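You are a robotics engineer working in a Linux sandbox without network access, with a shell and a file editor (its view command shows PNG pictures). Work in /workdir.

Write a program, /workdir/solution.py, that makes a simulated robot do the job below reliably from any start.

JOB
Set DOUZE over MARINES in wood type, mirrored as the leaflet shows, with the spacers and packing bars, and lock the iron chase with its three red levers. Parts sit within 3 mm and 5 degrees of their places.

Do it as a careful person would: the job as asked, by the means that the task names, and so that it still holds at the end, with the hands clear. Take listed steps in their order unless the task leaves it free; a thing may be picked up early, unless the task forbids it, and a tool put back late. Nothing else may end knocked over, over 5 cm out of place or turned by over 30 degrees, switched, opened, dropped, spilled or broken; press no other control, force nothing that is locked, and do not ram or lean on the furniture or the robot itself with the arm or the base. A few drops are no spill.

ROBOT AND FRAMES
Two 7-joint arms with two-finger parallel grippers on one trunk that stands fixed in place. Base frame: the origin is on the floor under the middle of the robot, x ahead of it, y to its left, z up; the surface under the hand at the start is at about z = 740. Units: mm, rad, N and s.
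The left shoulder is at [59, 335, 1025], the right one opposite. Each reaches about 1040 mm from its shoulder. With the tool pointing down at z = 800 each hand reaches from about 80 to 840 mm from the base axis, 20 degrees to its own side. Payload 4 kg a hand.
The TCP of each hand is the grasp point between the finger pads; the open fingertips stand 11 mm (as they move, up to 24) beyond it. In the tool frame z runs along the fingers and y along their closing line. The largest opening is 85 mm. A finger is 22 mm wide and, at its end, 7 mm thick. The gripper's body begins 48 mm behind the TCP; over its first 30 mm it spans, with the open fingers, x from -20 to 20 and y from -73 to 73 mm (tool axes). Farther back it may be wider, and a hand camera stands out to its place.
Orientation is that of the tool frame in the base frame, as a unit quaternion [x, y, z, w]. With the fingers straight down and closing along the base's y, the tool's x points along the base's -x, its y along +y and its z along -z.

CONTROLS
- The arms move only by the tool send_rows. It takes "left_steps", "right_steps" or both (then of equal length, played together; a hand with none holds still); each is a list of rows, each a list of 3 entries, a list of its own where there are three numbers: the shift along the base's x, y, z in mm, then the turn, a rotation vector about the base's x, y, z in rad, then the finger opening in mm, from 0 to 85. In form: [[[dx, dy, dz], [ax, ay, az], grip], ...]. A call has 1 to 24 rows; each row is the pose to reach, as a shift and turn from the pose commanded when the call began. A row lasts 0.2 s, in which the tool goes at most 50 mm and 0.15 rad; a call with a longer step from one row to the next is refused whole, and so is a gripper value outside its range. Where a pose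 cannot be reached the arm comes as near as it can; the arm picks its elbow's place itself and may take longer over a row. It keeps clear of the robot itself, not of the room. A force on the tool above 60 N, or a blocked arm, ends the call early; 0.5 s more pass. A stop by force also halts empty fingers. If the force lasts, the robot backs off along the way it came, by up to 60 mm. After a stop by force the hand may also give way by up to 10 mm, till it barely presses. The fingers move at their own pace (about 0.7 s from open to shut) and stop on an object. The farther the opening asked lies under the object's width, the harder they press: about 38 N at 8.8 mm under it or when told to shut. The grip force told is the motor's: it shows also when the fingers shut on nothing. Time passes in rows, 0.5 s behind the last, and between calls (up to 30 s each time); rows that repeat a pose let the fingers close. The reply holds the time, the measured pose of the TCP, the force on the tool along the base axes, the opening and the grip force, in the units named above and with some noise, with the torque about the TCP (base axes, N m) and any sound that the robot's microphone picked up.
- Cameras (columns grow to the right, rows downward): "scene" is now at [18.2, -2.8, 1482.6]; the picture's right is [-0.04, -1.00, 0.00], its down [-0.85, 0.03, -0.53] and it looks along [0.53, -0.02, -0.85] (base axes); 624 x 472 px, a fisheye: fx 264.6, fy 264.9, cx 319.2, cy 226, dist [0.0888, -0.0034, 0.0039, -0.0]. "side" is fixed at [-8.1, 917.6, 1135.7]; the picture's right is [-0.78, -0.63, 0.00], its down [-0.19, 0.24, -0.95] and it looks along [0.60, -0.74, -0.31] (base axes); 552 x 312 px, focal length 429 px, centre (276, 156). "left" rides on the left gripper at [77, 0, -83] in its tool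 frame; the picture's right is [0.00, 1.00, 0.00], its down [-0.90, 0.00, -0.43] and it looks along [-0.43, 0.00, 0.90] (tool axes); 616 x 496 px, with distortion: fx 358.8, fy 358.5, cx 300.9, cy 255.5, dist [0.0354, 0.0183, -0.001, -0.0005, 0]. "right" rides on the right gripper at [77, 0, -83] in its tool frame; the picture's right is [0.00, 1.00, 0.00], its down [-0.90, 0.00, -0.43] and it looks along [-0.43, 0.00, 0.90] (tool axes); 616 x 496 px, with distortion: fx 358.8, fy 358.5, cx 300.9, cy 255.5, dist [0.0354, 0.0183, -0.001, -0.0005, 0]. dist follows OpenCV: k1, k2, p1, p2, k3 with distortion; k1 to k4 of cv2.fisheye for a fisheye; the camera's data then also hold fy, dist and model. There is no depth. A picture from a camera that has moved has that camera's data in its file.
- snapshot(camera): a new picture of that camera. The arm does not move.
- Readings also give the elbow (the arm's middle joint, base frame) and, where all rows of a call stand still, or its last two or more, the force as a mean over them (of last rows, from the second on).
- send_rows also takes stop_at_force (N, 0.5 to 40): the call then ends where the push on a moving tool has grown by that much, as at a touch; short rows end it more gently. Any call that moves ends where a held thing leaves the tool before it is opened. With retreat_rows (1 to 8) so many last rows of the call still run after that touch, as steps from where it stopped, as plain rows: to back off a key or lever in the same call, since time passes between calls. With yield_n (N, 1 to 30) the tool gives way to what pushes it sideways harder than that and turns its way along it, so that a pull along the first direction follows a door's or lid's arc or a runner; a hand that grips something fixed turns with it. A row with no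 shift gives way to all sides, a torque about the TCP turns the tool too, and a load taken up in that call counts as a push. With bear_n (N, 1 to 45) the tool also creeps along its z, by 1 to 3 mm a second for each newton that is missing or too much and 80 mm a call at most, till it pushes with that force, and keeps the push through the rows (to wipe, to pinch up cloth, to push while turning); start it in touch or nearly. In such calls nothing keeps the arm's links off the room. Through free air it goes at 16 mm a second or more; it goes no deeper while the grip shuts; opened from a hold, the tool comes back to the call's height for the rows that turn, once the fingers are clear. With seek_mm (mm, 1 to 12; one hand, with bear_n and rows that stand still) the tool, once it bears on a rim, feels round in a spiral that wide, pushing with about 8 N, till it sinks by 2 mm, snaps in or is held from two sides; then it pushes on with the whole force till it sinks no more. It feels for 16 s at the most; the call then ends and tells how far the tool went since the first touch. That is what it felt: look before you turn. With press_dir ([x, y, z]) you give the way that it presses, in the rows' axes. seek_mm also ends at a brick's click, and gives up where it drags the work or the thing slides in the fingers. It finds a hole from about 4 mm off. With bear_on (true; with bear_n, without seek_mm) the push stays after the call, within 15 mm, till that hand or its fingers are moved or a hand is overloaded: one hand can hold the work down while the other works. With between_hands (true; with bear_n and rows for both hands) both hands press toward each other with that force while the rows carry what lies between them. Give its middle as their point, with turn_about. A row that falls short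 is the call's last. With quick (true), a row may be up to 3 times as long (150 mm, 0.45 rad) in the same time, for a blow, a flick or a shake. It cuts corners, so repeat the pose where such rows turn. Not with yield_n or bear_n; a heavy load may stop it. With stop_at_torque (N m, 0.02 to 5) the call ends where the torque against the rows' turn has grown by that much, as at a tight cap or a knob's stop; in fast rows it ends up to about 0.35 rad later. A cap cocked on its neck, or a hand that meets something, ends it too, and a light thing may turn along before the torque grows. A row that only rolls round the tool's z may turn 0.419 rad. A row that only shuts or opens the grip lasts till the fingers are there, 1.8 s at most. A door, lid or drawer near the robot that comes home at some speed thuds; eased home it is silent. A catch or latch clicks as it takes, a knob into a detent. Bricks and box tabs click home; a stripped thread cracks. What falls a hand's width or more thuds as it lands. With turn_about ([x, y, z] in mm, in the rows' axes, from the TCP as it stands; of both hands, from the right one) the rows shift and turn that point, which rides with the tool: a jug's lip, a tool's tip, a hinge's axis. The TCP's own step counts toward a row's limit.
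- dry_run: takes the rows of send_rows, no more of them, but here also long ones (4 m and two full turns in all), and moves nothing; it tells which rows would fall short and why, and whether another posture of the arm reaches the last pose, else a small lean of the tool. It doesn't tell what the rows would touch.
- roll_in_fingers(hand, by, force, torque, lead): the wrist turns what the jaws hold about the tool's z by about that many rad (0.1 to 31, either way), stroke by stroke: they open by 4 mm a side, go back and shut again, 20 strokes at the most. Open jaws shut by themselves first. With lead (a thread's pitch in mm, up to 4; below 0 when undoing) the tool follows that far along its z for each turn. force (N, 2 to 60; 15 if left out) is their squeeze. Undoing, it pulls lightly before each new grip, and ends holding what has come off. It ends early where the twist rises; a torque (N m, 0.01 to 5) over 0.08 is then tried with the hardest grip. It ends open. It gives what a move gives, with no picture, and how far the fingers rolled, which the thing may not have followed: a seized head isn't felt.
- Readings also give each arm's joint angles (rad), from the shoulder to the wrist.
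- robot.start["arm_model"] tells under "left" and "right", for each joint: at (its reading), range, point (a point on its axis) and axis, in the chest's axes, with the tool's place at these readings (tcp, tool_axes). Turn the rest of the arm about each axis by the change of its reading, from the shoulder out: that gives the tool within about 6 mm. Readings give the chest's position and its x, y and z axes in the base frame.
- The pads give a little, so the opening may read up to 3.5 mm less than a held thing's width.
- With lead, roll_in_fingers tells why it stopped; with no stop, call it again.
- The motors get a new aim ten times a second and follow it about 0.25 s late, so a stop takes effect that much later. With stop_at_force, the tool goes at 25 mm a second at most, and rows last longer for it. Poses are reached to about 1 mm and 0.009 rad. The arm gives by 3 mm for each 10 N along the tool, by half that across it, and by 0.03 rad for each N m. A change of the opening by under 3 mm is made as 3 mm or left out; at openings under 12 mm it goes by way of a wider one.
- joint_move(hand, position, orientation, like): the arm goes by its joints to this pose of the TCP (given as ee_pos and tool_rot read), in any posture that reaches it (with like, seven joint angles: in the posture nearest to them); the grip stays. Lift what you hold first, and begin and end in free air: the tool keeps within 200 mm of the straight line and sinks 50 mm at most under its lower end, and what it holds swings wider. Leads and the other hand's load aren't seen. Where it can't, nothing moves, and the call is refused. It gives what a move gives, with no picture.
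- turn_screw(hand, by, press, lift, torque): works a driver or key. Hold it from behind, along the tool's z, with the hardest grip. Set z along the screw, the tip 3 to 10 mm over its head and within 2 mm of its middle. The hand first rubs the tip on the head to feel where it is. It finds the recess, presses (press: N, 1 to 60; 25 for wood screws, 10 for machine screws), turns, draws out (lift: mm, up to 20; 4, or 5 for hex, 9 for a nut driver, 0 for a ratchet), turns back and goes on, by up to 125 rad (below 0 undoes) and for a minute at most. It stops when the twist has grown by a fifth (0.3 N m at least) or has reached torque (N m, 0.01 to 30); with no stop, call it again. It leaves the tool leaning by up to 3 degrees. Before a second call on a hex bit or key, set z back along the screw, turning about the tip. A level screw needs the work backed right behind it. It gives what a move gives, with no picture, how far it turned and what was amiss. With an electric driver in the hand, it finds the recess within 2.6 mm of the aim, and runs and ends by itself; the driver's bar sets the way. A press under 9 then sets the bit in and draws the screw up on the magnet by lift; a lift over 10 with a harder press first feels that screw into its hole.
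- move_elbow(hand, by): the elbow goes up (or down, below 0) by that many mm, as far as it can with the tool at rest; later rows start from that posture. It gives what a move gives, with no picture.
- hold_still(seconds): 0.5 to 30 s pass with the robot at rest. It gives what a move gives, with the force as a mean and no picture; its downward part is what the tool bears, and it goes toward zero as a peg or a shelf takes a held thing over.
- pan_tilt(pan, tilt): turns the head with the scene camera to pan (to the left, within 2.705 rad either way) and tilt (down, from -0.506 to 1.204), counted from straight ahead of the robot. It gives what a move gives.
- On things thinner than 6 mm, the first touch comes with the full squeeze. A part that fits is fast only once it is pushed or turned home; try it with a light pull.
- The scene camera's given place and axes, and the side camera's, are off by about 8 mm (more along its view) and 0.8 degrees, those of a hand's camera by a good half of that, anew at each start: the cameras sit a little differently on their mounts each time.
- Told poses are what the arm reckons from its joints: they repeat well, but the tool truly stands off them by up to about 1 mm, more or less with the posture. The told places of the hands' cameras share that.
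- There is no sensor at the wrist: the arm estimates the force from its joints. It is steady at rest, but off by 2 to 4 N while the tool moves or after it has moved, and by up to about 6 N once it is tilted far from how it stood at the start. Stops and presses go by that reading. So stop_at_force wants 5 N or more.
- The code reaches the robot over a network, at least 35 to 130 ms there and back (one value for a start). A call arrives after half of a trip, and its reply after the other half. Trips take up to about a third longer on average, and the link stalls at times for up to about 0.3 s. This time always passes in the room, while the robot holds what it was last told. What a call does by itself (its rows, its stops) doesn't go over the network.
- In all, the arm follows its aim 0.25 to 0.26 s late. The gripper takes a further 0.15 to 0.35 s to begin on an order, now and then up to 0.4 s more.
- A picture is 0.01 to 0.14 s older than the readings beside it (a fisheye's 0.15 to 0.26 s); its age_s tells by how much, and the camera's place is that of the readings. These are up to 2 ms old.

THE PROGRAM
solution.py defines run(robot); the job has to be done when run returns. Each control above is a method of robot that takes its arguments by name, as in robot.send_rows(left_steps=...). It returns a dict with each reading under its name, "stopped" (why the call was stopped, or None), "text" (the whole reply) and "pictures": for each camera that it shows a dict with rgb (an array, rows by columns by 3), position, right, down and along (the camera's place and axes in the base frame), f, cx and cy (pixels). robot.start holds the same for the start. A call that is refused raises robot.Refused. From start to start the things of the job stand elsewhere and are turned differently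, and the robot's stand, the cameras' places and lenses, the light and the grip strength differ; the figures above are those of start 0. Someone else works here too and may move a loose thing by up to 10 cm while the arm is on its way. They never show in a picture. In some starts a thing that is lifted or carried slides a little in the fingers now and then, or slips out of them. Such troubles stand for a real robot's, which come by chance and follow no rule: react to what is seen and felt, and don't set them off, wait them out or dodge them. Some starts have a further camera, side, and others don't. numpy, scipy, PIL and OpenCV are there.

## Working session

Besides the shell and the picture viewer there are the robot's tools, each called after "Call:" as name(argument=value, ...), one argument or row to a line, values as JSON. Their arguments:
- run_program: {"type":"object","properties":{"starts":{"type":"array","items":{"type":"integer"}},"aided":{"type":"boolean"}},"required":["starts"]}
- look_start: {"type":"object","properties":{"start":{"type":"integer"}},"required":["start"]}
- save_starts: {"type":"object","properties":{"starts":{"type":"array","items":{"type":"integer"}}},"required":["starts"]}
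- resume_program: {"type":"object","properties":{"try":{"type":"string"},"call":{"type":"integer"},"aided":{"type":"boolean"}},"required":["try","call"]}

Start 0 reads:
time_s: 0.0
left_ee_pos: [501.5, 209.4, 995.3]
left_tool_rot: [-0.001, 1.0, -0.001, 0.001]
left_ft_force: [0.0, 0.0, 0.0]
left_moment: [0.0, 0.0, 0.0]
left_finger_gap: 85.2
left_gripper_force: 0.0
left_joint angles: [-0.164, 0.478, -0.661, 1.51, 0.302, 1.255, 2.606]
left_elbow: [247.0, 367.9, 1400.1]
right_ee_pos: [495.6, -223.6, 1005.6]
right_tool_rot: [0.0, 1.0, 0.0, -0.001]
right_ft_force: [0.0, 0.0, 0.0]
right_moment: [0.0, 0.0, 0.0]
right_finger_gap: 85.2
right_gripper_force: 0.1
right_joint angles: [-0.363, 0.543, -0.97, 1.511, 0.454, 1.33, 2.492]
right_elbow: [255.9, -413.2, 1388.2]
chest position: [-0.0, 0.1, 1024.7]
chest axes: [[1.0, 0.0004, 0.0], [-0.0004, 1.0, 0.0], [0.0, 0.0, 1.0]]
head pan, tilt: [-0.038, 1.014]
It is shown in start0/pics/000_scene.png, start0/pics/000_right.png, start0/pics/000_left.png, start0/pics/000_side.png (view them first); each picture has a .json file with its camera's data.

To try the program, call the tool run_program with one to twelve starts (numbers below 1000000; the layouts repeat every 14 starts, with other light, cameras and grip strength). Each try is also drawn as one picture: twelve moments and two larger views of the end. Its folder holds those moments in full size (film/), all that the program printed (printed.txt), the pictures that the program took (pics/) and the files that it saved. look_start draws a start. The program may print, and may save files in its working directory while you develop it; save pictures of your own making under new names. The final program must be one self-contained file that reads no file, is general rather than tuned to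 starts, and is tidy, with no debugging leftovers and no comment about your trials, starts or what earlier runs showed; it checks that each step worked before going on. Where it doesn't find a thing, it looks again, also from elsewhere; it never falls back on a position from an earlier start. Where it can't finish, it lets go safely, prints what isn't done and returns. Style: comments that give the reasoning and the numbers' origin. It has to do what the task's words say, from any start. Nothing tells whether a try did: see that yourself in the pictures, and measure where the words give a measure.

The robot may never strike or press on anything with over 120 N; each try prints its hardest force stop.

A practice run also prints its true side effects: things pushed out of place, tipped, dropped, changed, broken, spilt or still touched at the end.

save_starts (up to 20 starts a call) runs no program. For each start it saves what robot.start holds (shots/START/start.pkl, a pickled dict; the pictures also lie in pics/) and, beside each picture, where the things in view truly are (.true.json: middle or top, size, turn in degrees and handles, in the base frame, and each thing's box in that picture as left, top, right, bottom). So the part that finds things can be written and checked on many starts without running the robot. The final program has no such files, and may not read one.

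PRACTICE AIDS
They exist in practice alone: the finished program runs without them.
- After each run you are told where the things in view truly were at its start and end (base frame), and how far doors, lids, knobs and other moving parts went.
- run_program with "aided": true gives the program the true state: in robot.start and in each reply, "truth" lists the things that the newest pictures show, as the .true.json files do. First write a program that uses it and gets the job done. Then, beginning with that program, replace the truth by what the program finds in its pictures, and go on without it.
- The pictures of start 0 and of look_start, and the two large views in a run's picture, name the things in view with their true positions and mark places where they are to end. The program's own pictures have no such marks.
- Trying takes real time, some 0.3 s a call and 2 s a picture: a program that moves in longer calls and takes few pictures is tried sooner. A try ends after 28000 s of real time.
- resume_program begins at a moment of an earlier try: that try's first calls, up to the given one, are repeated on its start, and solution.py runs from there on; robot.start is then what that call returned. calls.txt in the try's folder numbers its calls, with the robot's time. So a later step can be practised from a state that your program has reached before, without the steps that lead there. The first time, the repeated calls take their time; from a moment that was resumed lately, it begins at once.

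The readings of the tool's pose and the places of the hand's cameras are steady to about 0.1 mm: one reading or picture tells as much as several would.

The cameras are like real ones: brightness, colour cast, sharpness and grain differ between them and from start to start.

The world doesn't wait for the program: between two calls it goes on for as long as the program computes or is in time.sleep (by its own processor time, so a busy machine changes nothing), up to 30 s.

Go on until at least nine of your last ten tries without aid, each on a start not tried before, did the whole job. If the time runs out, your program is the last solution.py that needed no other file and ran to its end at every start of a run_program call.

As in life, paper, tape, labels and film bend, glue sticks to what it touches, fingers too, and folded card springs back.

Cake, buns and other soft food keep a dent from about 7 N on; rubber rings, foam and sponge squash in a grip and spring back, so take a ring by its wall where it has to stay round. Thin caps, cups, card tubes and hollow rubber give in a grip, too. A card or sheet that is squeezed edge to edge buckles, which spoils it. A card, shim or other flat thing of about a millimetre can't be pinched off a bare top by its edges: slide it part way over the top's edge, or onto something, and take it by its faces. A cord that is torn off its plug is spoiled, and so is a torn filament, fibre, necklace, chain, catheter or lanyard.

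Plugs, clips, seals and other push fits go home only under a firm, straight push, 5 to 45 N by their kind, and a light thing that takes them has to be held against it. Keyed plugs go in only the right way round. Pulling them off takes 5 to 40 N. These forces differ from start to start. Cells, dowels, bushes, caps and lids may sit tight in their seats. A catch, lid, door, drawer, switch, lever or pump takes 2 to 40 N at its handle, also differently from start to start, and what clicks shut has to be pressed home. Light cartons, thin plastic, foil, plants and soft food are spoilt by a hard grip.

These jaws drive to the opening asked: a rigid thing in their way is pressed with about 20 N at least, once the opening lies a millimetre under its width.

```bash
cd /workdir; ls -laR . | head -50; cat start0/pics/*.json; nproc; free -g; python3 -V
```

```text
.:
total 16
drwxr-xr-x  4 agent agent 4096 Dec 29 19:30 .
drwxr-xr-x 22 root  root  4096 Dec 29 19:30 ..
drwxr-xr-x  2 agent agent 4096 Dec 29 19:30 pics
drwxr-xr-x  3 agent agent 4096 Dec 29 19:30 start0

./pics:
total 8
drwxr-xr-x 2 agent agent 4096 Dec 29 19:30 .
drwxr-xr-x 4 agent agent 4096 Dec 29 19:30 ..

./start0:
total 12
drwxr-xr-x 3 agent agent 4096 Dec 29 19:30 .
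drwxr-xr-x 4 agent agent 4096 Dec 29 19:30 ..
drwxr-xr-x 2 agent agent 4096 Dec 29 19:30 pics

./start0/pics:
total 1436
drwxr-xr-x 2 agent agent   4096 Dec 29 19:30 .
drwxr-xr-x 3 agent agent   4096 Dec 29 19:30 ..
-rw-r--r-- 1 agent agent    270 Jan  1  1970 000_left.json
-rw-r--r-- 1 agent agent 343160 Jan  1  1970 000_left.png
-rw-r--r-- 1 agent agent    272 Jan  1  1970 000_right.json
-rw-r--r-- 1 agent agent 401810 Jan  1  1970 000_right.png
-rw-r--r-- 1 agent agent    267 Jan  1  1970 000_scene.json
-rw-r--r-- 1 agent agent 425677 Jan  1  1970 000_scene.png
-rw-r--r-- 1 agent agent    196 Jan  1  1970 000_side.json
-rw-r--r-- 1 agent agent 267373 Jan  1  1970 000_side.png
{"position": [423.8, 209.9, 1077.9], "right": [-0.0012, 1.0, -0.001], "down": [0.902, 0.0015, 0.4317], "along": [0.4317, -0.0004, -0.902], "f": 358.8, "cx": 300.9, "cy": 255.5, "fy": 358.5, "dist": [0.0354, 0.0183, -0.001, -0.0005, 0], "model": "radial", "age_s": 0.022}{"position": [418.8, -223.1, 1088.3], "right": [-0.0005, 1.0, -0.0011], "down": [0.903, 0.0008, 0.4297], "along": [0.4297, -0.0008, -0.903], "f": 358.8, "cx": 300.9, "cy": 255.5, "fy": 358.5, "dist": [0.0354, 0.0183, -0.001, -0.0005, 0], "model": "radial", "age_s": 0.025}{"position": [18.2, -2.8, 1482.6], "right": [-0.0378, -0.9993, 0.0], "down": [-0.8487, 0.0321, -0.5278], "along": [0.5274, -0.02, -0.8494], "f": 264.6, "cx": 319.2, "cy": 226.0, "fy": 264.9, "dist": [0.0888, -0.0034, 0.0039, -0.0], "model": "fisheye", "age_s": 0.222}{"position": [-8.1, 917.6, 1135.7], "right": [-0.7784, -0.6278, 0.0], "down": [-0.1926, 0.2388, -0.9518], "along": [0.5975, -0.7409, -0.3068], "f": 428.6, "cx": 276.0, "cy": 156.0, "age_s": 0.104}2
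               total        used        free      shared  buff/cache   available
Mem:               3           0           3           0           0           3
Swap:              0           0           0
Python 3.13.15
```

View /workdir/start0/pics/000_scene.png

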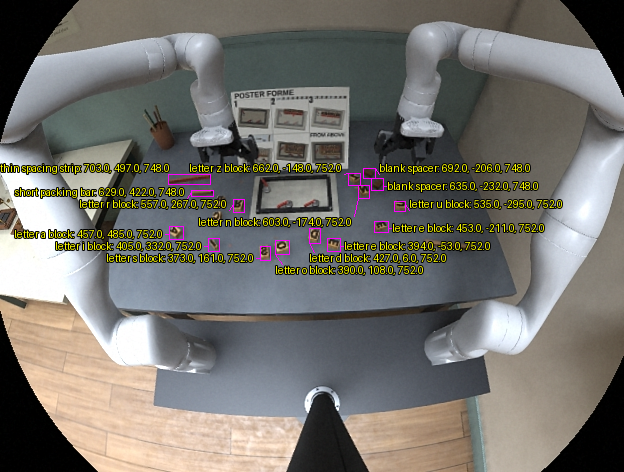

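View /workdir/start0/pics/000_right.png

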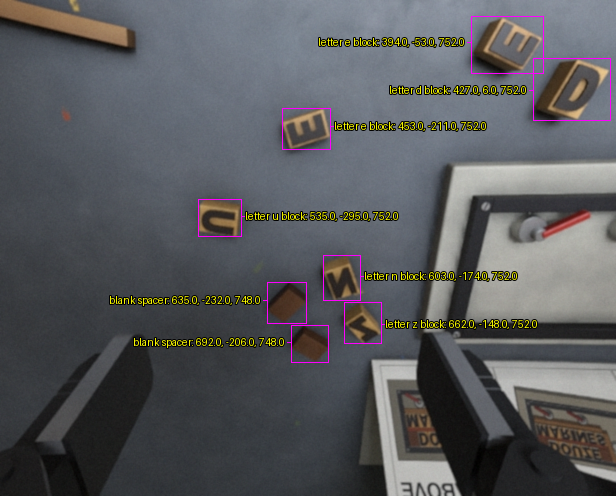

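View /workdir/start0/pics/000_left.png

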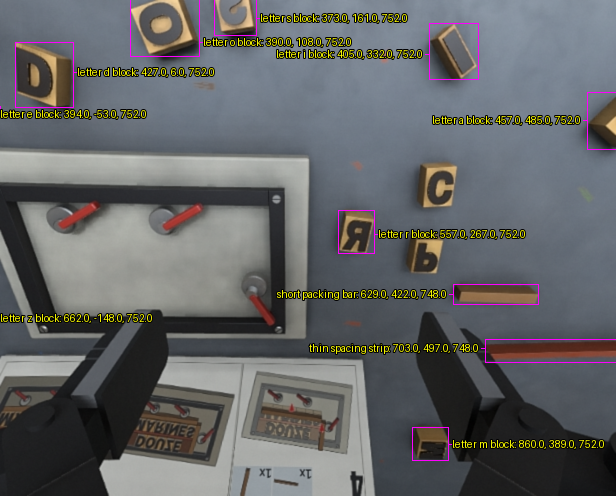

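View /workdir/start0/pics/000_side.png

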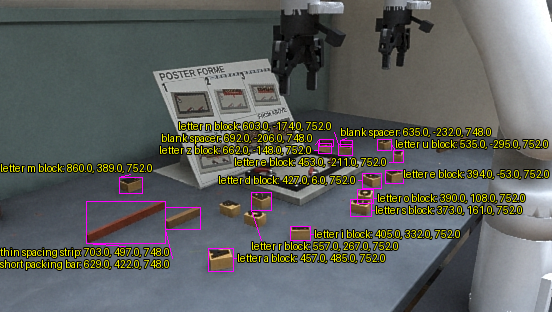

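Call:
save_starts(
  starts=[0,1,2,3,4,5,6,7,8,9,10,11,12,13],
)

```text
shots/0: start.pkl, pics/000_scene.true.json, pics/000_right.true.json, pics/000_left.true.json, pics/000_side.true.json
shots/1: start.pkl, pics/000_scene.true.json, pics/000_right.true.json, pics/000_left.true.json, pics/000_side.true.json
shots/2: start.pkl, pics/000_scene.true.json, pics/000_right.true.json, pics/000_left.true.json, pics/000_side.true.json
shots/3: start.pkl, pics/000_scene.true.json, pics/000_right.true.json, pics/000_left.true.json, pics/000_side.true.json
shots/4: start.pkl, pics/000_scene.true.json, pics/000_right.true.json, pics/000_left.true.json, pics/000_side.true.json
shots/5: start.pkl, pics/000_scene.true.json, pics/000_right.true.json, pics/000_left.true.json, pics/000_side.true.json
shots/6: start.pkl, pics/000_scene.true.json, pics/000_right.true.json, pics/000_left.true.json, pics/000_side.true.json
shots/7: start.pkl, pics/000_scene.true.json, pics/000_right.true.json, pics/000_left.true.json, pics/000_side.true.json
shots/8: start.pkl, pics/000_scene.true.json, pics/000_right.true.json, pics/000_left.true.json, pics/000_side.true.json
shots/9: start.pkl, pics/000_scene.true.json, pics/000_right.true.json, pics/000_left.true.json, pics/000_side.true.json
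shots/10: start.pkl, pics/000_scene.true.json, pics/000_right.true.json, pics/000_left.true.json, pics/000_side.true.json
shots/11: start.pkl, pics/000_scene.true.json, pics/000_right.true.json, pics/000_left.true.json, pics/000_side.true.json
shots/12: start.pkl, pics/000_scene.true.json, pics/000_right.true.json, pics/000_left.true.json, pics/000_side.true.json
shots/13: start.pkl, pics/000_scene.true.json, pics/000_right.true.json, pics/000_left.true.json, pics/000_side.true.json
```

```bash
cd /workdir; ls shots/0 shots/0/pics; cat shots/0/pics/000_scene.true.json; echo; python3 -c "
import pickle
d=pickle.load(open('shots/0/start.pkl','rb'))
for k,v in d.items():
    if k=='pictures':
        for c,p in v.items():
            print(c,{a:(b if a!='rgb' else b.shape) for a,b in p.items()})
    else: print(k,repr(v))
"; pip list 2>/dev/null
```

```text
shots/0:
pics
start.pkl

shots/0/pics:
000_left.json
000_left.png
000_left.true.json
000_right.json
000_right.png
000_right.true.json
000_scene.json
000_scene.png
000_scene.true.json
000_side.json
000_side.png
000_side.true.json
{"time_s": 0.0, "things": [{"name": "blank spacer", "centre": [635.0, -232.0, 748.0], "size": [25.0, 36.0, 17.0], "yaw": 48.0, "tilt": 0, "foot_top_z": [740.0, 757.0], "box": [371, 178, 383, 190]}, {"name": "letter d block", "centre": [427.0, 6.0, 752.0], "size": [28.0, 36.0, 23.0], "yaw": -108.0, "tilt": 0, "foot_top_z": [740.0, 763.0], "box": [309, 228, 320, 243]}, {"name": "letter o block", "centre": [390.0, 108.0, 752.0], "size": [28.0, 36.0, 23.0], "yaw": -163.0, "tilt": 0, "foot_top_z": [740.0, 763.0], "box": [275, 240, 289, 254]}, {"name": "letter u block", "centre": [535.0, -295.0, 752.0], "size": [26.0, 36.0, 23.0], "yaw": -9.0, "tilt": 0, "foot_top_z": [740.0, 763.0], "box": [394, 201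, 405, 211]}, {"name": "letter z block", "centre": [662.0, -148.0, 752.0], "size": [24.0, 36.0, 23.0], "yaw": -51.0, "tilt": 0, "foot_top_z": [740.0, 763.0], "box": [348, 173, 360, 185]}, {"name": "letter e block", "centre": [453.0, -211.0, 752.0], "size": [22.0, 36.0, 23.0], "yaw": 17.0, "tilt": 0, "foot_top_z": [740.0, 763.0], "box": [374, 221, 388, 232]}, {"name": "blank spacer", "centre": [692.0, -206.0, 748.0], "size": [25.0, 36.0, 17.0], "yaw": -36.0, "tilt": 0, "foot_top_z": [740.0, 757.0], "box": [363, 168, 375, 178]}, {"name": "letter m block", "centre": [860.0, 389.0, 752.0], "size": [34.0, 36.0, 23.0], "yaw": -180.0, "tilt": 0, "foot_top_z": [740.0, 763.0]}, {"name": "letter a block", "centre": [457.0, 485.0, 752.0], "size": [29.0, 36.0, 23.0], "yaw": 146.0, "tilt": 0, "foot_top_z": [740.0, 763.0], "box": [169, 226, 183, 239]}, {"name": "letter r block", "centre": [557.0, 267.0, 752.0], "size": [27.0, 36.0, 23.0], "yaw": 83.0, "tilt": 0, "foot_top_z": [740.0, 763.0], "box": [233, 199, 244, 212]}, {"name": "letter i block", "centre": [405.0, 332.0, 752.0], "size": [14.0, 36.0, 23.0], "yaw": -49.0, "tilt": 0, "foot_top_z": [740.0, 763.0], "box": [208, 238, 219, 251]}, {"name": "letter n block", "centre": [603.0, -174.0, 752.0], "size": [28.0, 36.0, 23.0], "yaw": 110.0, "tilt": 0, "foot_top_z": [740.0, 763.0], "box": [358, 185, 369, 198]}, {"name": "letter e block", "centre": [394.0, -53.0, 752.0], "size": [22.0, 36.0, 23.0], "yaw": -23.0, "tilt": 0, "foot_top_z": [740.0, 763.0], "box": [327, 238, 340, 251]}, {"name": "letter s block", "centre": [373.0, 161.0, 752.0], "size": [24.0, 36.0, 23.0], "yaw": -81.0, "tilt": 0, "foot_top_z": [740.0, 763.0], "box": [260, 246, 270, 260]}, {"name": "thin spacing strip", "centre": [703.0, 497.0, 748.0], "size": [178.0, 8.0,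 17.0], "yaw": 94.0, "tilt": 0, "foot_top_z": [740.0, 757.0], "box": [168, 174, 210, 184]}, {"name": "short packing bar", "centre": [629.0, 422.0, 748.0], "size": [79.0, 12.0, 17.0], "yaw": 89.0, "tilt": 0, "foot_top_z": [740.0, 757.0], "box": [191, 190, 213, 196]}]}
stopped None
text 'time_s: 0.0\nleft_ee_pos: [501.5, 209.4, 995.3]\nleft_tool_rot: [-0.001, 1.0, -0.001, 0.001]\nleft_ft_force: [0.0, 0.0, 0.0]\nleft_moment: [0.0, 0.0, 0.0]\nleft_finger_gap: 85.2\nleft_gripper_force: 0.0\nleft_joint angles: [-0.164, 0.478, -0.661, 1.51, 0.302, 1.255, 2.606]\nleft_elbow: [247.0, 367.9, 1400.1]\nright_ee_pos: [495.6, -223.6, 1005.6]\nright_tool_rot: [0.0, 1.0, 0.0, -0.001]\nright_ft_force: [0.0, 0.0, 0.0]\nright_moment: [0.0, 0.0, 0.0]\nright_finger_gap: 85.2\nright_gripper_force: 0.1\nright_joint angles: [-0.363, 0.543, -0.97, 1.511, 0.454, 1.33, 2.492]\nright_elbow: [255.9, -413.2, 1388.2]\nchest position: [-0.0, 0.1, 1024.7]\nchest axes: [[1.0, 0.0004, 0.0], [-0.0004, 1.0, 0.0], [0.0, 0.0, 1.0]]\nhead pan, tilt: [-0.038, 1.014]'
time_s 0.0
left_ee_pos [501.5, 209.4, 995.3]
left_tool_rot [-0.001, 1.0, -0.001, 0.001]
left_ft_force [0.0, 0.0, 0.0]
left_moment [0.0, 0.0, 0.0]
left_finger_gap 85.2
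left_gripper_force 0.0
left_joint angles [-0.164, 0.478, -0.661, 1.51, 0.302, 1.255, 2.606]
left_elbow [247.0, 367.9, 1400.1]
right_ee_pos [495.6, -223.6, 1005.6]
right_tool_rot [0.0, 1.0, 0.0, -0.001]
right_ft_force [0.0, 0.0, 0.0]
right_moment [0.0, 0.0, 0.0]
right_finger_gap 85.2
right_gripper_force 0.1
right_joint angles [-0.363, 0.543, -0.97, 1.511, 0.454, 1.33, 2.492]
right_elbow [255.9, -413.2, 1388.2]
chest position [-0.0, 0.1, 1024.7]
chest axes [[1.0, 0.0004, 0.0], [-0.0004, 1.0, 0.0], [0.0, 0.0, 1.0]]
head pan, tilt [-0.038, 1.014]
scene {'position': array([  18.2,   -2.8, 1482.6]), 'right': array([-0.0378, -0.9993,  0.    ]), 'down': array([-0.8487,  0.0321, -0.5278]), 'along': array([ 0.5274, -0.02  , -0.8494]), 'f': 264.6, 'cx': 319.2, 'cy': 226.0, 'fy': 264.9, 'dist': array([ 0.0888, -0.0034,  0.0039, -0.    ]), 'model': 'fisheye', 'age_s': 0.222, 'rgb': (472, 624, 3)}
right {'position': array([ 418.8, -223.1, 1088.3]), 'right': array([-5.0e-04,  1.0e+00, -1.1e-03]), 'down': array([9.030e-01, 8.000e-04, 4.297e-01]), 'along': array([ 4.297e-01, -8.000e-04, -9.030e-01]), 'f': 358.8, 'cx': 300.9, 'cy': 255.5, 'fy': 358.5, 'dist': array([ 0.0354,  0.0183, -0.001 , -0.0005,  0.    ]), 'model': 'radial', 'age_s': 0.025, 'rgb': (496, 616, 3)}
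left {'position': array([ 423.8,  209.9, 1077.9]), 'right': array([-0.0012,  1.    , -0.001 ]), 'down': array([0.902 , 0.0015, 0.4317]), 'along': array([ 4.317e-01, -4.000e-04, -9.020e-01]), 'f': 358.8, 'cx': 300.9, 'cy': 255.5, 'fy': 358.5, 'dist': array([ 0.0354,  0.0183, -0.001 , -0.0005,  0.    ]), 'model': 'radial', 'age_s': 0.022, 'rgb': (496, 616, 3)}
side {'position': array([  -8.1,  917.6, 1135.7]), 'right': array([-0.7784, -0.6278,  0.    ]), 'down': array([-0.1926,  0.2388, -0.9518]), 'along': array([ 0.5975, -0.7409, -0.3068]), 'f': 428.6, 'cx': 276.0, 'cy': 156.0, 'age_s': 0.104, 'rgb': (312, 552, 3)}
arm_model {'left': {'at': [-0.16441, 0.47892, -0.66078, 1.50936, 0.30177, 1.25542, 2.6056], 'range': [[-3.05433, 3.05433], [-2.19911, 2.19911], [-3.05433, 3.05433], [0.03491, 2.53073], [-3.05433, 3.05433], [-2.04204, 2.04204], [-3.05433, 3.05433]], 'point': [[60.0, 330.0, -128.4], [59.1, 335.3, 0.0], [153.7, 357.5, 186.7], [246.8, 367.8, 375.2], [414.7, 261.2, 312.7], [501.3, 209.6, 280.0], [501.4, 209.3, 112.5]], 'axis': [[0.0, 0.0, -1.0], [-0.1637, 0.9865, 0.0], [0.4546, 0.0754, 0.8875], [0.408, 0.8681, -0.2828], [0.8181, -0.4851, -0.3088], [0.51, 0.8602, -0.0002], [0.0011, -0.0009, -1.0]], 'slides': [False, False, False, False, False, False, False], 'tcp': [501.5, 209.2, -29.5], 'tool_axes': [[-1.0, -0.0009, -0.0011], [-0.0009, 1.0, -0.0009], [0.0011, -0.0009, -1.0]]}, 'right': {'at': [-0.36373, 0.5421, -0.97005, 1.51146, 0.45379, 1.32977, 2.49233], 'range': [[-3.05433, 3.05433], [-2.19911, 2.19911], [-3.05433, 3.05433], [0.03491, 2.53073], [-3.05433, 3.05433], [-2.04204, 2.04204], [-3.05433, 3.05433]], 'point': [[60.0, -330.0, -128.4], [58.1, -335.0, 0.0], [157.3, -379.6, 180.2], [255.8, -413.3, 363.1], [414.0, -286.0, 315.7], [495.8, -223.7, 290.3], [495.5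, -223.7, 122.8]], 'axis': [[0.0, 0.0, 1.0], [0.3558, 0.9346, 0.0], [-0.4822, 0.1836, -0.8566], [-0.4593, 0.7796, 0.4257], [-0.7732, -0.5868, 0.2404], [-0.6045, 0.7966, 0.0002], [0.0015, 0.0009, 1.0]], 'slides': [False, False, False, False, False, False, False], 'tcp': [495.3, -223.8, -19.2], 'tool_axes': [[-1.0, 0.0002, 0.0015], [0.0002, 1.0, -0.0009], [-0.0015, -0.0009, -1.0]]}}
```

```bash
cd /workdir; python3 -c "
import json,glob
for s in range(14):
    T={}
    for f in sorted(glob.glob(f'shots/{s}/pics/*.true.json')):
        for t in json.load(open(f))['things']:
            T[(t['name'],tuple(t['centre']))]=t
    print('start',s, [f.split('_')[-1] for f in glob.glob(f'shots/{s}/pics/*.png')])
    for k,t in sorted(T.items()):
        print('   ',{a:b for a,b in t.items() if a not in ('box',)})
" | cut -c1-200 | sed "s/'//g; s/\.0//g" | head -150; python3 -c "import numpy,scipy,cv2,PIL;print(numpy.__version__,scipy.__version__,cv2.__version__,PIL.__version__)"; python3 -c "import matplotlib"; fc-list | head; find / -name "*.ttf" 2>/dev/null | head
```

```text
start 0 [scene.png, left.png, right.png, side.png]
    {name: blank spacer, centre: [635, -232, 748], size: [25, 36, 17], yaw: 48, tilt: 0, foot_top_z: [740, 757]}
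    {name: blank spacer, centre: [692, -206, 748], size: [25, 36, 17], yaw: -36, tilt: 0, foot_top_z: [740, 757]}
    {name: letter a block, centre: [457, 485, 752], size: [29, 36, 23], yaw: 146, tilt: 0, foot_top_z: [740, 763]}
    {name: letter d block, centre: [427, 6, 752], size: [28, 36, 23], yaw: -108, tilt: 0, foot_top_z: [740, 763]}
    {name: letter e block, centre: [394, -53, 752], size: [22, 36, 23], yaw: -23, tilt: 0, foot_top_z: [740, 763]}
    {name: letter e block, centre: [453, -211, 752], size: [22, 36, 23], yaw: 17, tilt: 0, foot_top_z: [740, 763]}
    {name: letter i block, centre: [405, 332, 752], size: [14, 36, 23], yaw: -49, tilt: 0, foot_top_z: [740, 763]}
    {name: letter m block, centre: [860, 389, 752], size: [34, 36, 23], yaw: -180, tilt: 0, foot_top_z: [740, 763]}
    {name: letter n block, centre: [603, -174, 752], size: [28, 36, 23], yaw: 110, tilt: 0, foot_top_z: [740, 763]}
    {name: letter o block, centre: [390, 108, 752], size: [28, 36, 23], yaw: -163, tilt: 0, foot_top_z: [740, 763]}
    {name: letter r block, centre: [557, 267, 752], size: [27, 36, 23], yaw: 83, tilt: 0, foot_top_z: [740, 763]}
    {name: letter s block, centre: [373, 161, 752], size: [24, 36, 23], yaw: -81, tilt: 0, foot_top_z: [740, 763]}
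    {name: letter u block, centre: [535, -295, 752], size: [26, 36, 23], yaw: -9, tilt: 0, foot_top_z: [740, 763]}
    {name: letter z block, centre: [662, -148, 752], size: [24, 36, 23], yaw: -51, tilt: 0, foot_top_z: [740, 763]}
    {name: short packing bar, centre: [629, 422, 748], size: [79, 12, 17], yaw: 89, tilt: 0, foot_top_z: [740, 757]}
    {name: thin spacing strip, centre: [703, 497, 748], size: [178, 8, 17], yaw: 94, tilt: 0, foot_top_z: [740, 757]}
start 1 [scene.png, left.png, right.png, side.png]
    {name: blank spacer, centre: [532, -81, 748], size: [25, 36, 17], yaw: -124, tilt: 0, foot_top_z: [740, 757]}
    {name: blank spacer, centre: [564, -364, 748], size: [25, 36, 17], yaw: -130, tilt: 0, foot_top_z: [740, 757]}
    {name: letter a block, centre: [550, 346, 752], size: [29, 36, 23], yaw: -135, tilt: 0, foot_top_z: [740, 763]}
    {name: letter d block, centre: [699, -164, 752], size: [28, 36, 23], yaw: 81, tilt: 0, foot_top_z: [740, 763]}
    {name: letter e block, centre: [434, -278, 752], size: [22, 36, 23], yaw: -98, tilt: 0, foot_top_z: [740, 763]}
    {name: letter e block, centre: [698, -416, 752], size: [22, 36, 23], yaw: 105, tilt: 0, foot_top_z: [740, 763]}
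    {name: letter i block, centre: [725, 495, 752], size: [14, 36, 23], yaw: -16, tilt: 0, foot_top_z: [740, 763]}
    {name: letter m block, centre: [823, 136, 752], size: [34, 36, 23], yaw: -134, tilt: 0, foot_top_z: [740, 763]}
    {name: letter n block, centre: [557, -182, 752], size: [28, 36, 23], yaw: 57, tilt: 0, foot_top_z: [740, 763]}
    {name: letter o block, centre: [594, 455, 752], size: [28, 36, 23], yaw: -9, tilt: 0, foot_top_z: [740, 763]}
    {name: letter r block, centre: [638, 579, 752], size: [27, 36, 23], yaw: -121, tilt: 0, foot_top_z: [740, 763]}
    {name: letter s block, centre: [422, 362, 752], size: [24, 36, 23], yaw: 48, tilt: 0, foot_top_z: [740, 763]}
    {name: letter u block, centre: [668, -291, 752], size: [26, 36, 23], yaw: -78, tilt: 0, foot_top_z: [740, 763]}
    {name: letter z block, centre: [633, -217, 752], size: [24, 36, 23], yaw: -124, tilt: 0, foot_top_z: [740, 763]}
    {name: short packing bar, centre: [745, 287, 748], size: [79, 12, 17], yaw: 86, tilt: 0, foot_top_z: [740, 757]}
    {name: thin spacing strip, centre: [931, 324, 748], size: [178, 8, 17], yaw: 162, tilt: 0, foot_top_z: [740, 757]}
start 2 [scene.png, left.png, right.png, side.png]
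    {name: blank spacer, centre: [348, -206, 748], size: [25, 36, 17], yaw: -101, tilt: 0, foot_top_z: [740, 757]}
    {name: blank spacer, centre: [576, -438, 748], size: [25, 36, 17], yaw: 42, tilt: 0, foot_top_z: [740, 757]}
    {name: letter a block, centre: [410, 105, 752], size: [29, 36, 23], yaw: -104, tilt: 0, foot_top_z: [740, 763]}
    {name: letter d block, centre: [489, -200, 752], size: [28, 36, 23], yaw: -43, tilt: 0, foot_top_z: [740, 763]}
    {name: letter e block, centre: [632, -297, 752], size: [22, 36, 23], yaw: 31, tilt: 0, foot_top_z: [740, 763]}
    {name: letter e block, centre: [913, -270, 752], size: [22, 36, 23], yaw: -77, tilt: 0, foot_top_z: [740, 763]}
    {name: letter i block, centre: [495, -59, 752], size: [14, 36, 23], yaw: 28, tilt: 0, foot_top_z: [740, 763]}
    {name: letter m block, centre: [648, 330, 752], size: [34, 36, 23], yaw: -53, tilt: 0, foot_top_z: [740, 763]}
    {name: letter n block, centre: [483, -401, 752], size: [28, 36, 23], yaw: -32, tilt: 0, foot_top_z: [740, 763]}
    {name: letter o block, centre: [749, 313, 752], size: [28, 36, 23], yaw: -96, tilt: 0, foot_top_z: [740, 763]}
    {name: letter r block, centre: [474, 191, 752], size: [27, 36, 23], yaw: -89, tilt: 0, foot_top_z: [740, 763]}
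    {name: letter s block, centre: [574, 398, 752], size: [24, 36, 23], yaw: 119, tilt: 0, foot_top_z: [740, 763]}
    {name: letter u block, centre: [750, -245, 752], size: [26, 36, 23], yaw: -109, tilt: 0, foot_top_z: [740, 763]}
    {name: letter z block, centre: [647, -391, 752], size: [24, 36, 23], yaw: -143, tilt: 0, foot_top_z: [740, 763]}
    {name: short packing bar, centre: [422, 19, 748], size: [79, 12, 17], yaw: -9, tilt: 0, foot_top_z: [740, 757]}
    {name: thin spacing strip, centre: [774, 390, 748], size: [178, 8, 17], yaw: 177, tilt: 0, foot_top_z: [740, 757]}
start 3 [scene.png, left.png, right.png, side.png]
    {name: blank spacer, centre: [317, -432, 748], size: [25, 36, 17], yaw: -121, tilt: 0, foot_top_z: [740, 757]}
    {name: blank spacer, centre: [386, -337, 748], size: [25, 36, 17], yaw: 153, tilt: 0, foot_top_z: [740, 757]}
    {name: letter a block, centre: [755, -13, 752], size: [29, 36, 23], yaw: 174, tilt: 0, foot_top_z: [740, 763]}
    {name: letter d block, centre: [407, -59, 752], size: [28, 36, 23], yaw: 62, tilt: 0, foot_top_z: [740, 763]}
    {name: letter e block, centre: [563, -306, 752], size: [22, 36, 23], yaw: -128, tilt: 0, foot_top_z: [740, 763]}
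    {name: letter e block, centre: [632, -438, 752], size: [22, 36, 23], yaw: 48, tilt: 0, foot_top_z: [740, 763]}
    {name: letter i block, centre: [418, 18, 752], size: [14, 36, 23], yaw: -61, tilt: 0, foot_top_z: [740, 763]}
    {name: letter m block, centre: [671, 197, 752], size: [34, 36, 23], yaw: 97, tilt: 0, foot_top_z: [740, 763]}
    {name: letter n block, centre: [366, -198, 752], size: [28, 36, 23], yaw: -144, tilt: 0, foot_top_z: [740, 763]}
    {name: letter o block, centre: [326, 250, 752], size: [28, 36, 23], yaw: -149, tilt: 0, foot_top_z: [740, 763]}
    {name: letter r block, centre: [675, 285, 752], size: [27, 36, 23], yaw: 61, tilt: 0, foot_top_z: [740, 763]}
    {name: letter s block, centre: [408, 455, 752], size: [24, 36, 23], yaw: -148, tilt: 0, foot_top_z: [740, 763]}
    {name: letter u block, centre: [591, -377, 752], size: [26, 36, 23], yaw: 62, tilt: 0, foot_top_z: [740, 763]}
    {name: letter z block, centre: [456, -390, 752], size: [24, 36, 23], yaw: 136, tilt: 0, foot_top_z: [740, 763]}
    {name: short packing bar, centre: [753, 235, 748], size: [79, 12, 17], yaw: 59, tilt: 0, foot_top_z: [740, 757]}
    {name: thin spacing strip, centre: [554, 376, 748], size: [178, 8, 17], yaw: 23, tilt: 0, foot_top_z: [740, 757]}
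start 4 [scene.png, left.png, right.png, side.png]
    {name: blank spacer, centre: [450, 3, 748], size: [25, 36, 17], yaw: -17, tilt: 0, foot_top_z: [740, 757]}
    {name: blank spacer, centre: [587, -221, 748], size: [25, 36, 17], yaw: 93, tilt: 0, foot_top_z: [740, 757]}
    {name: letter a block, centre: [559, 308, 752], size: [29, 36, 23], yaw: -48, tilt: 0, foot_top_z: [740, 763]}
    {name: letter d block, centre: [703, -246, 752], size: [28, 36, 23], yaw: 162, tilt: 0, foot_top_z: [740, 763]}
    {name: letter e block, centre: [402, -11, 752], size: [22, 36, 23], yaw: 13, tilt: 0, foot_top_z: [740, 763]}
    {name: letter e block, centre: [590, -420, 752], size: [22, 36, 23], yaw: -24, tilt: 0, foot_top_z: [740, 763]}
    {name: letter i block, centre: [413, 133, 752], size: [14, 36, 23], yaw: -3, tilt: 0, foot_top_z: [740, 763]}
    {name: letter m block, centre: [454, 429, 752], size: [34, 36, 23], yaw: 121, tilt: 0, foot_top_z: [740, 763]}
    {name: letter n block, centre: [808, -327, 752], size: [28, 36, 23], yaw: 79, tilt: 0, foot_top_z: [740, 763]}
    {name: letter o block, centre: [401, 65, 752], size: [28, 36, 23], yaw: -70, tilt: 0, foot_top_z: [740, 763]}
    {name: letter r block, centre: [624, 405, 752], size: [27, 36, 23], yaw: 176, tilt: 0, foot_top_z: [740, 763]}
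    {name: letter s block, centre: [423, 254, 752], size: [24, 36, 23], yaw: -152, tilt: 0, foot_top_z: [740, 763]}
    {name: letter u block, centre: [524, -470, 752], size: [26, 36, 23], yaw: -114, tilt: 0, foot_top_z: [740, 763]}
    {name: letter z block, centre: [386, -84, 752], size: [24, 36, 23], yaw: 111, tilt: 0, foot_top_z: [740, 763]}
    {name: short packing bar, centre: [734, 271, 748], size: [79, 12, 17], yaw: -79, tilt: 0, foot_top_z: [740, 757]}
    {name: thin spacing strip, centre: [662, 458, 748], size: [178, 8, 17], yaw: -5, tilt: 0, foot_top_z: [740, 757]}
start 5 [scene.png, left.png, right.png, side.png]
    {name: blank spacer, centre: [668, -228, 748], size: [25, 36, 17], yaw: 117, tilt: 0, foot_top_z: [740, 757]}
    {name: blank spacer, centre: [727, -328, 748], size: [25, 36, 17], yaw: -25, tilt: 0, foot_top_z: [740, 757]}
    {name: letter a block, centre: [382, 16, 752], size: [29, 36, 23], yaw: -174, tilt: 0, foot_top_z: [740, 763]}
    {name: letter d block, centre: [306, -190, 752], size: [28, 36, 23], yaw: 101, tilt: 0, foot_top_z: [740, 763]}
    {name: letter e block, centre: [428, -374, 752], size: [22, 36, 23], yaw: -154, tilt: 0, foot_top_z: [740, 763]}
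    {name: letter e block, centre: [457, -13, 752], size: [22, 36, 23], yaw: -157, tilt: 0, foot_top_z: [740, 763]}
    {name: letter i block, centre: [526, 346, 752], size: [14, 36, 23], yaw: -4, tilt: 0, foot_top_z: [740, 763]}
    {name: letter m block, centre: [702, 405, 752], size: [34, 36, 23], yaw: 33, tilt: 0, foot_top_z: [740, 763]}
    {name: letter n block, centre: [791, -392, 752], size: [28, 36, 23], yaw: 86, tilt: 0, foot_top_z: [740, 763]}
    {name: letter o block, centre: [620, 164, 752], size: [28, 36, 23], yaw: 91, tilt: 0, foot_top_z: [740, 763]}
    {name: letter r block, centre: [802, 261, 752], size: [27, 36, 23], yaw: 124, tilt: 0, foot_top_z: [740, 763]}
    {name: letter s block, centre: [478, 152, 752], size: [24, 36, 23], yaw: -54, tilt: 0, foot_top_z: [740, 763]}
    {name: letter u block, centre: [607, -463, 752], size: [26, 36, 23], yaw: 0, tilt: 0, foot_top_z: [740, 763]}
    {name: letter z block, centre: [351, -246, 752], size: [24, 36, 23], yaw: 90, tilt: 0, foot_top_z: [740, 763]}
    {name: short packing bar, centre: [482, 479, 748], size: [79, 12, 17], yaw: 164, tilt: 0, foot_top_z: [740, 757]}
    {name: thin spacing strip, centre: [713, 275, 748], size: [178, 8, 17], yaw: -76, tilt: 0, foot_top_z: [740, 757]}
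start 6 [scene.png, left.png, right.png, side.png]
    {name: blank spacer, centre: [420, -98, 748], size: [25, 36, 17], yaw: 2, tilt: 0, foot_top_z: [740, 757]}
    {name: blank spacer, centre: [595, -303, 748], size: [25, 36, 17], yaw: -25, tilt: 0, foot_top_z: [740, 757]}
    {name: letter a block, centre: [323, 66, 752], size: [29, 36, 23], yaw: 91, tilt: 0, foot_top_z: [740, 763]}
    {name: letter d block, centre: [666, -258, 752], size: [28, 36, 23], yaw: 157, tilt: 0, foot_top_z: [740, 763]}
    {name: letter e block, centre: [331, -145, 752], size: [22, 36, 23], yaw: 137, tilt: 0, foot_top_z: [740, 763]}
    {name: letter e block, centre: [452, -32, 752], size: [22, 36, 23], yaw: -11, tilt: 0, foot_top_z: [740, 763]}
    {name: letter i block, centre: [426, 130, 752], size: [14, 36, 23], yaw: 11, tilt: 0, foot_top_z: [740, 763]}
    {name: letter m block, centre: [596, 359, 752], size: [34, 36, 23], yaw: 137, tilt: 0, foot_top_z: [740, 763]}
    {name: letter n block, centre: [740, 53, 752], size: [28, 36, 23], yaw: -19, tilt: 0, foot_top_z: [740, 763]}
    {name: letter o block, centre: [685, 284, 752], size: [28, 36, 23], yaw: 157, tilt: 0, foot_top_z: [740, 763]}
    {name: letter r block, centre: [661, 490, 752], size: [27, 36, 23], yaw: -95, tilt: 0, foot_top_z: [740, 763]}
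    {name: letter s block, centre: [721, 176, 752], size: [24, 36, 23], yaw: -101, tilt: 0, foot_top_z: [740, 763]}
    {name: letter u block, centre: [499, -338, 752], size: [26, 36, 23], yaw: 122, tilt: 0, foot_top_z: [740, 763]}
    {name: letter z block, centre: [562, -181, 752], size: [24, 36, 23], yaw: 0, tilt: 0, foot_top_z: [740, 763]}
    {name: short packing bar, centre: [837, 355, 748], size: [79, 12, 17], yaw: 153, tilt: 0, foot_top_z: [740, 757]}
    {name: thin spacing strip, centre: [368, 314, 748], size: [178, 8, 17], yaw: -61, tilt: 0, foot_top_z: [740, 757]}
start 7 [scene.png, left.png, right.png, side.png]
    {name: blank spacer, centre: [356, -224, 748], size: [25, 36, 17], yaw: 156, tilt: 0, foot_top_z: [740, 757]}
    {name: blank spacer, centre: [723, -234, 748], size: [25, 36, 17], yaw: -170, tilt: 0, foot_top_z: [740, 757]}
    {name: letter a block, centre: [501, 181, 752], size: [29, 36, 23], yaw: -50, tilt: 0, foot_top_z: [740, 763]}
    {name: letter d block, centre: [385, -307, 752], size: [28, 36, 23], yaw: 63, tilt: 0, foot_top_z: [740, 763]}
    {name: letter e block, centre: [431, -173, 752], size: [22, 36, 23], yaw: -160, tilt: 0, foot_top_z: [740, 763]}
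    {name: letter e block, centre: [593, -246, 752], size: [22, 36, 23], yaw: 54, tilt: 0, foot_top_z: [740, 763]}
    {name: letter i block, centre: [740, 27, 752], size: [14, 36, 23], yaw: -52, tilt: 0, foot_top_z: [740, 763]}
    {name: letter m block, centre: [429, 391, 752], size: [34, 36, 23], yaw: -126, tilt: 0, foot_top_z: [740, 763]}
    {name: letter n block, centre: [378, -121, 752], size: [28, 36, 23], yaw: -109, tilt: 0, foot_top_z: [740, 763]}
    {name: letter o block, centre: [540, 381, 752], size: [28, 36, 23], yaw: -72, tilt: 0, foot_top_z: [740, 763]}
    {name: letter r block, centre: [660, 234, 752], size: [27, 36, 23], yaw: -156, tilt: 0, foot_top_z: [740, 763]}
    {name: letter s block, centre: [787, 308, 752], size: [24, 36, 23], yaw: 151, tilt: 0, foot_top_z: [740, 763]}
    {name: letter u block, centre: [510, -278, 752], size: [26, 36, 23], yaw: 176, tilt: 0, foot_top_z: [740, 763]}
    {name: letter z block, centre: [593, -398, 752], size: [24, 36, 23], yaw: 146, tilt: 0, foot_top_z: [740, 763]}
    {name: short packing bar, centre: [669, 326, 748], size: [79, 12, 17], yaw: -44, tilt: 0, foot_top_z: [740, 757]}
    {name: thin spacing strip, centre: [714, 156, 748], size: [178, 8, 17], yaw: 87, tilt: 0, foot_top_z: [740, 757]}
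start 8 [scene.png, left.png, right.png, side.png]
    {name: blank spacer, centre: [674, -517, 748], size: [25, 36, 17], yaw: 101, tilt: 0, foot_top_z: [740, 757]}
    {name: blank spacer, centre: [787, -266, 748], size: [25, 36, 17], yaw: -116, tilt: 0, foot_top_z: [740, 757]}
    {name: letter a block, centre: [466, -7, 752], size: [29, 36, 23], yaw: -174, tilt: 0, foot_top_z: [740, 763]}
    {name: letter d block, centre: [679, -596, 752], size: [28, 36, 23], yaw: 124, tilt: 0, foot_top_z: [740, 763]}
    {name: letter e block, centre: [639, -324, 752], size: [22, 36, 23], yaw: 81, tilt: 0, foot_top_z: [740, 763]}
    {name: letter e block, centre: [676, -427, 752], size: [22, 36, 23], yaw: -137, tilt: 0, foot_top_z: [740, 763]}
    {name: letter i block, centre: [523, 320, 752], size: [14, 36, 23], yaw: 104, tilt: 0, foot_top_z: [740, 763]}
    {name: letter m block, centre: [631, 117, 752], size: [34, 36, 23], yaw: -155, tilt: 0, foot_top_z: [740, 763]}
    {name: letter n block, centre: [385, -435, 752], size: [28, 36, 23], yaw: -178, tilt: 0, foot_top_z: [740, 763]}
    {name: letter o block, centre: [538, 128, 752], size: [28, 36, 23], yaw: 17, tilt: 0, foot_top_z: [740, 763]}
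    {name: letter r block, centre: [443, 357, 752], size: [27, 36, 23], yaw: 94, tilt: 0, foot_top_z: [740, 763]}
    {name: letter s block, centre: [529, 28, 752], size: [24, 36, 23], yaw: -90, tilt: 0, foot_top_z: [740, 763]}
    {name: letter u block, centre: [847, -494, 752], size: [26, 36, 23], yaw: 94, tilt: 0, foot_top_z: [740, 763]}
2.3.5 1.16.1 4.12.0 12.3.0
  File "<string>", line 1, in <module>
    import matplotlib
ModuleNotFoundError: No module named 'matplotlib'
bash: fc-list: command not found
```

```bash
cd /workdir; mkdir -p v; python3 -c "
from PIL import Image
im=Image.open('shots/0/pics/000_scene.png').crop((150,70,430,290)).resize((1400,1100),Image.LANCZOS); im.save('v/a.png')
"
```

```text
(no output)
```

View /workdir/v/a.png

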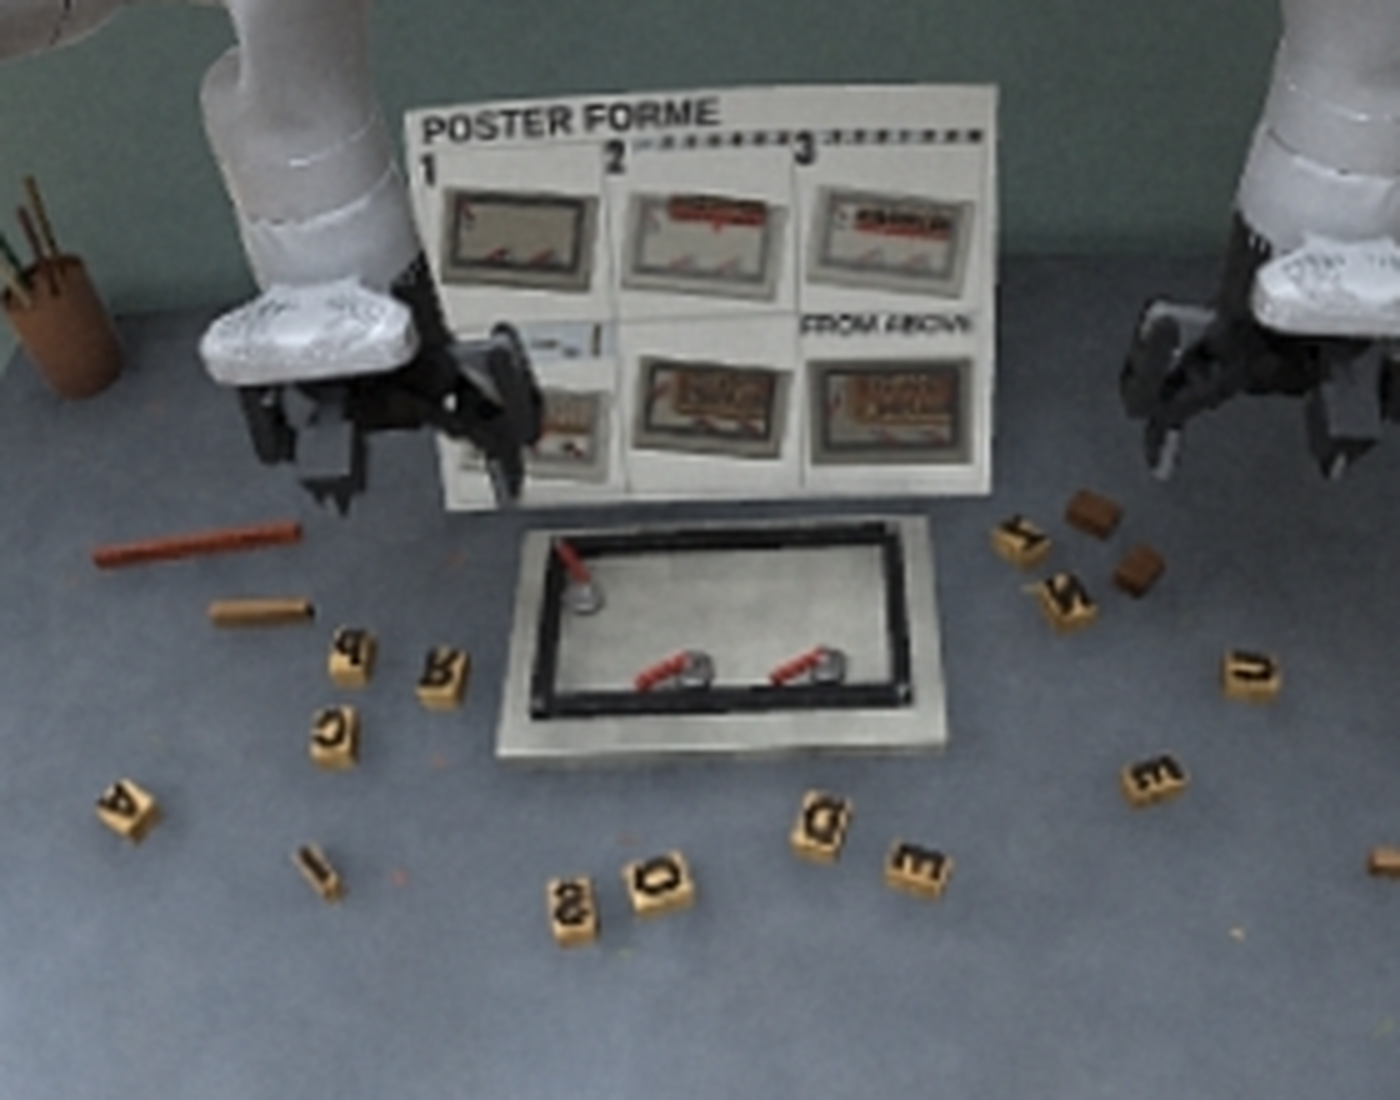

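```bash
cd /workdir; python3 -c "
from PIL import Image, ImageDraw
for g,ss in enumerate([range(0,6),range(6,12),range(12,14)]):
    M=Image.new('RGB',(1760,1620 if g<2 else 540))
    for i,s in enumerate(ss):
        im=Image.open(f'shots/{s}/pics/000_scene.png').crop((100,60,540,330)).resize((880,540),Image.LANCZOS)
        ImageDraw.Draw(im).text((5,5),str(s),fill='yellow',font_size=30)
        M.paste(im,((i%2)*880,(i//2)*540))
    M.save(f'v/m{g}.png')
"
```

```text
(no output)
```

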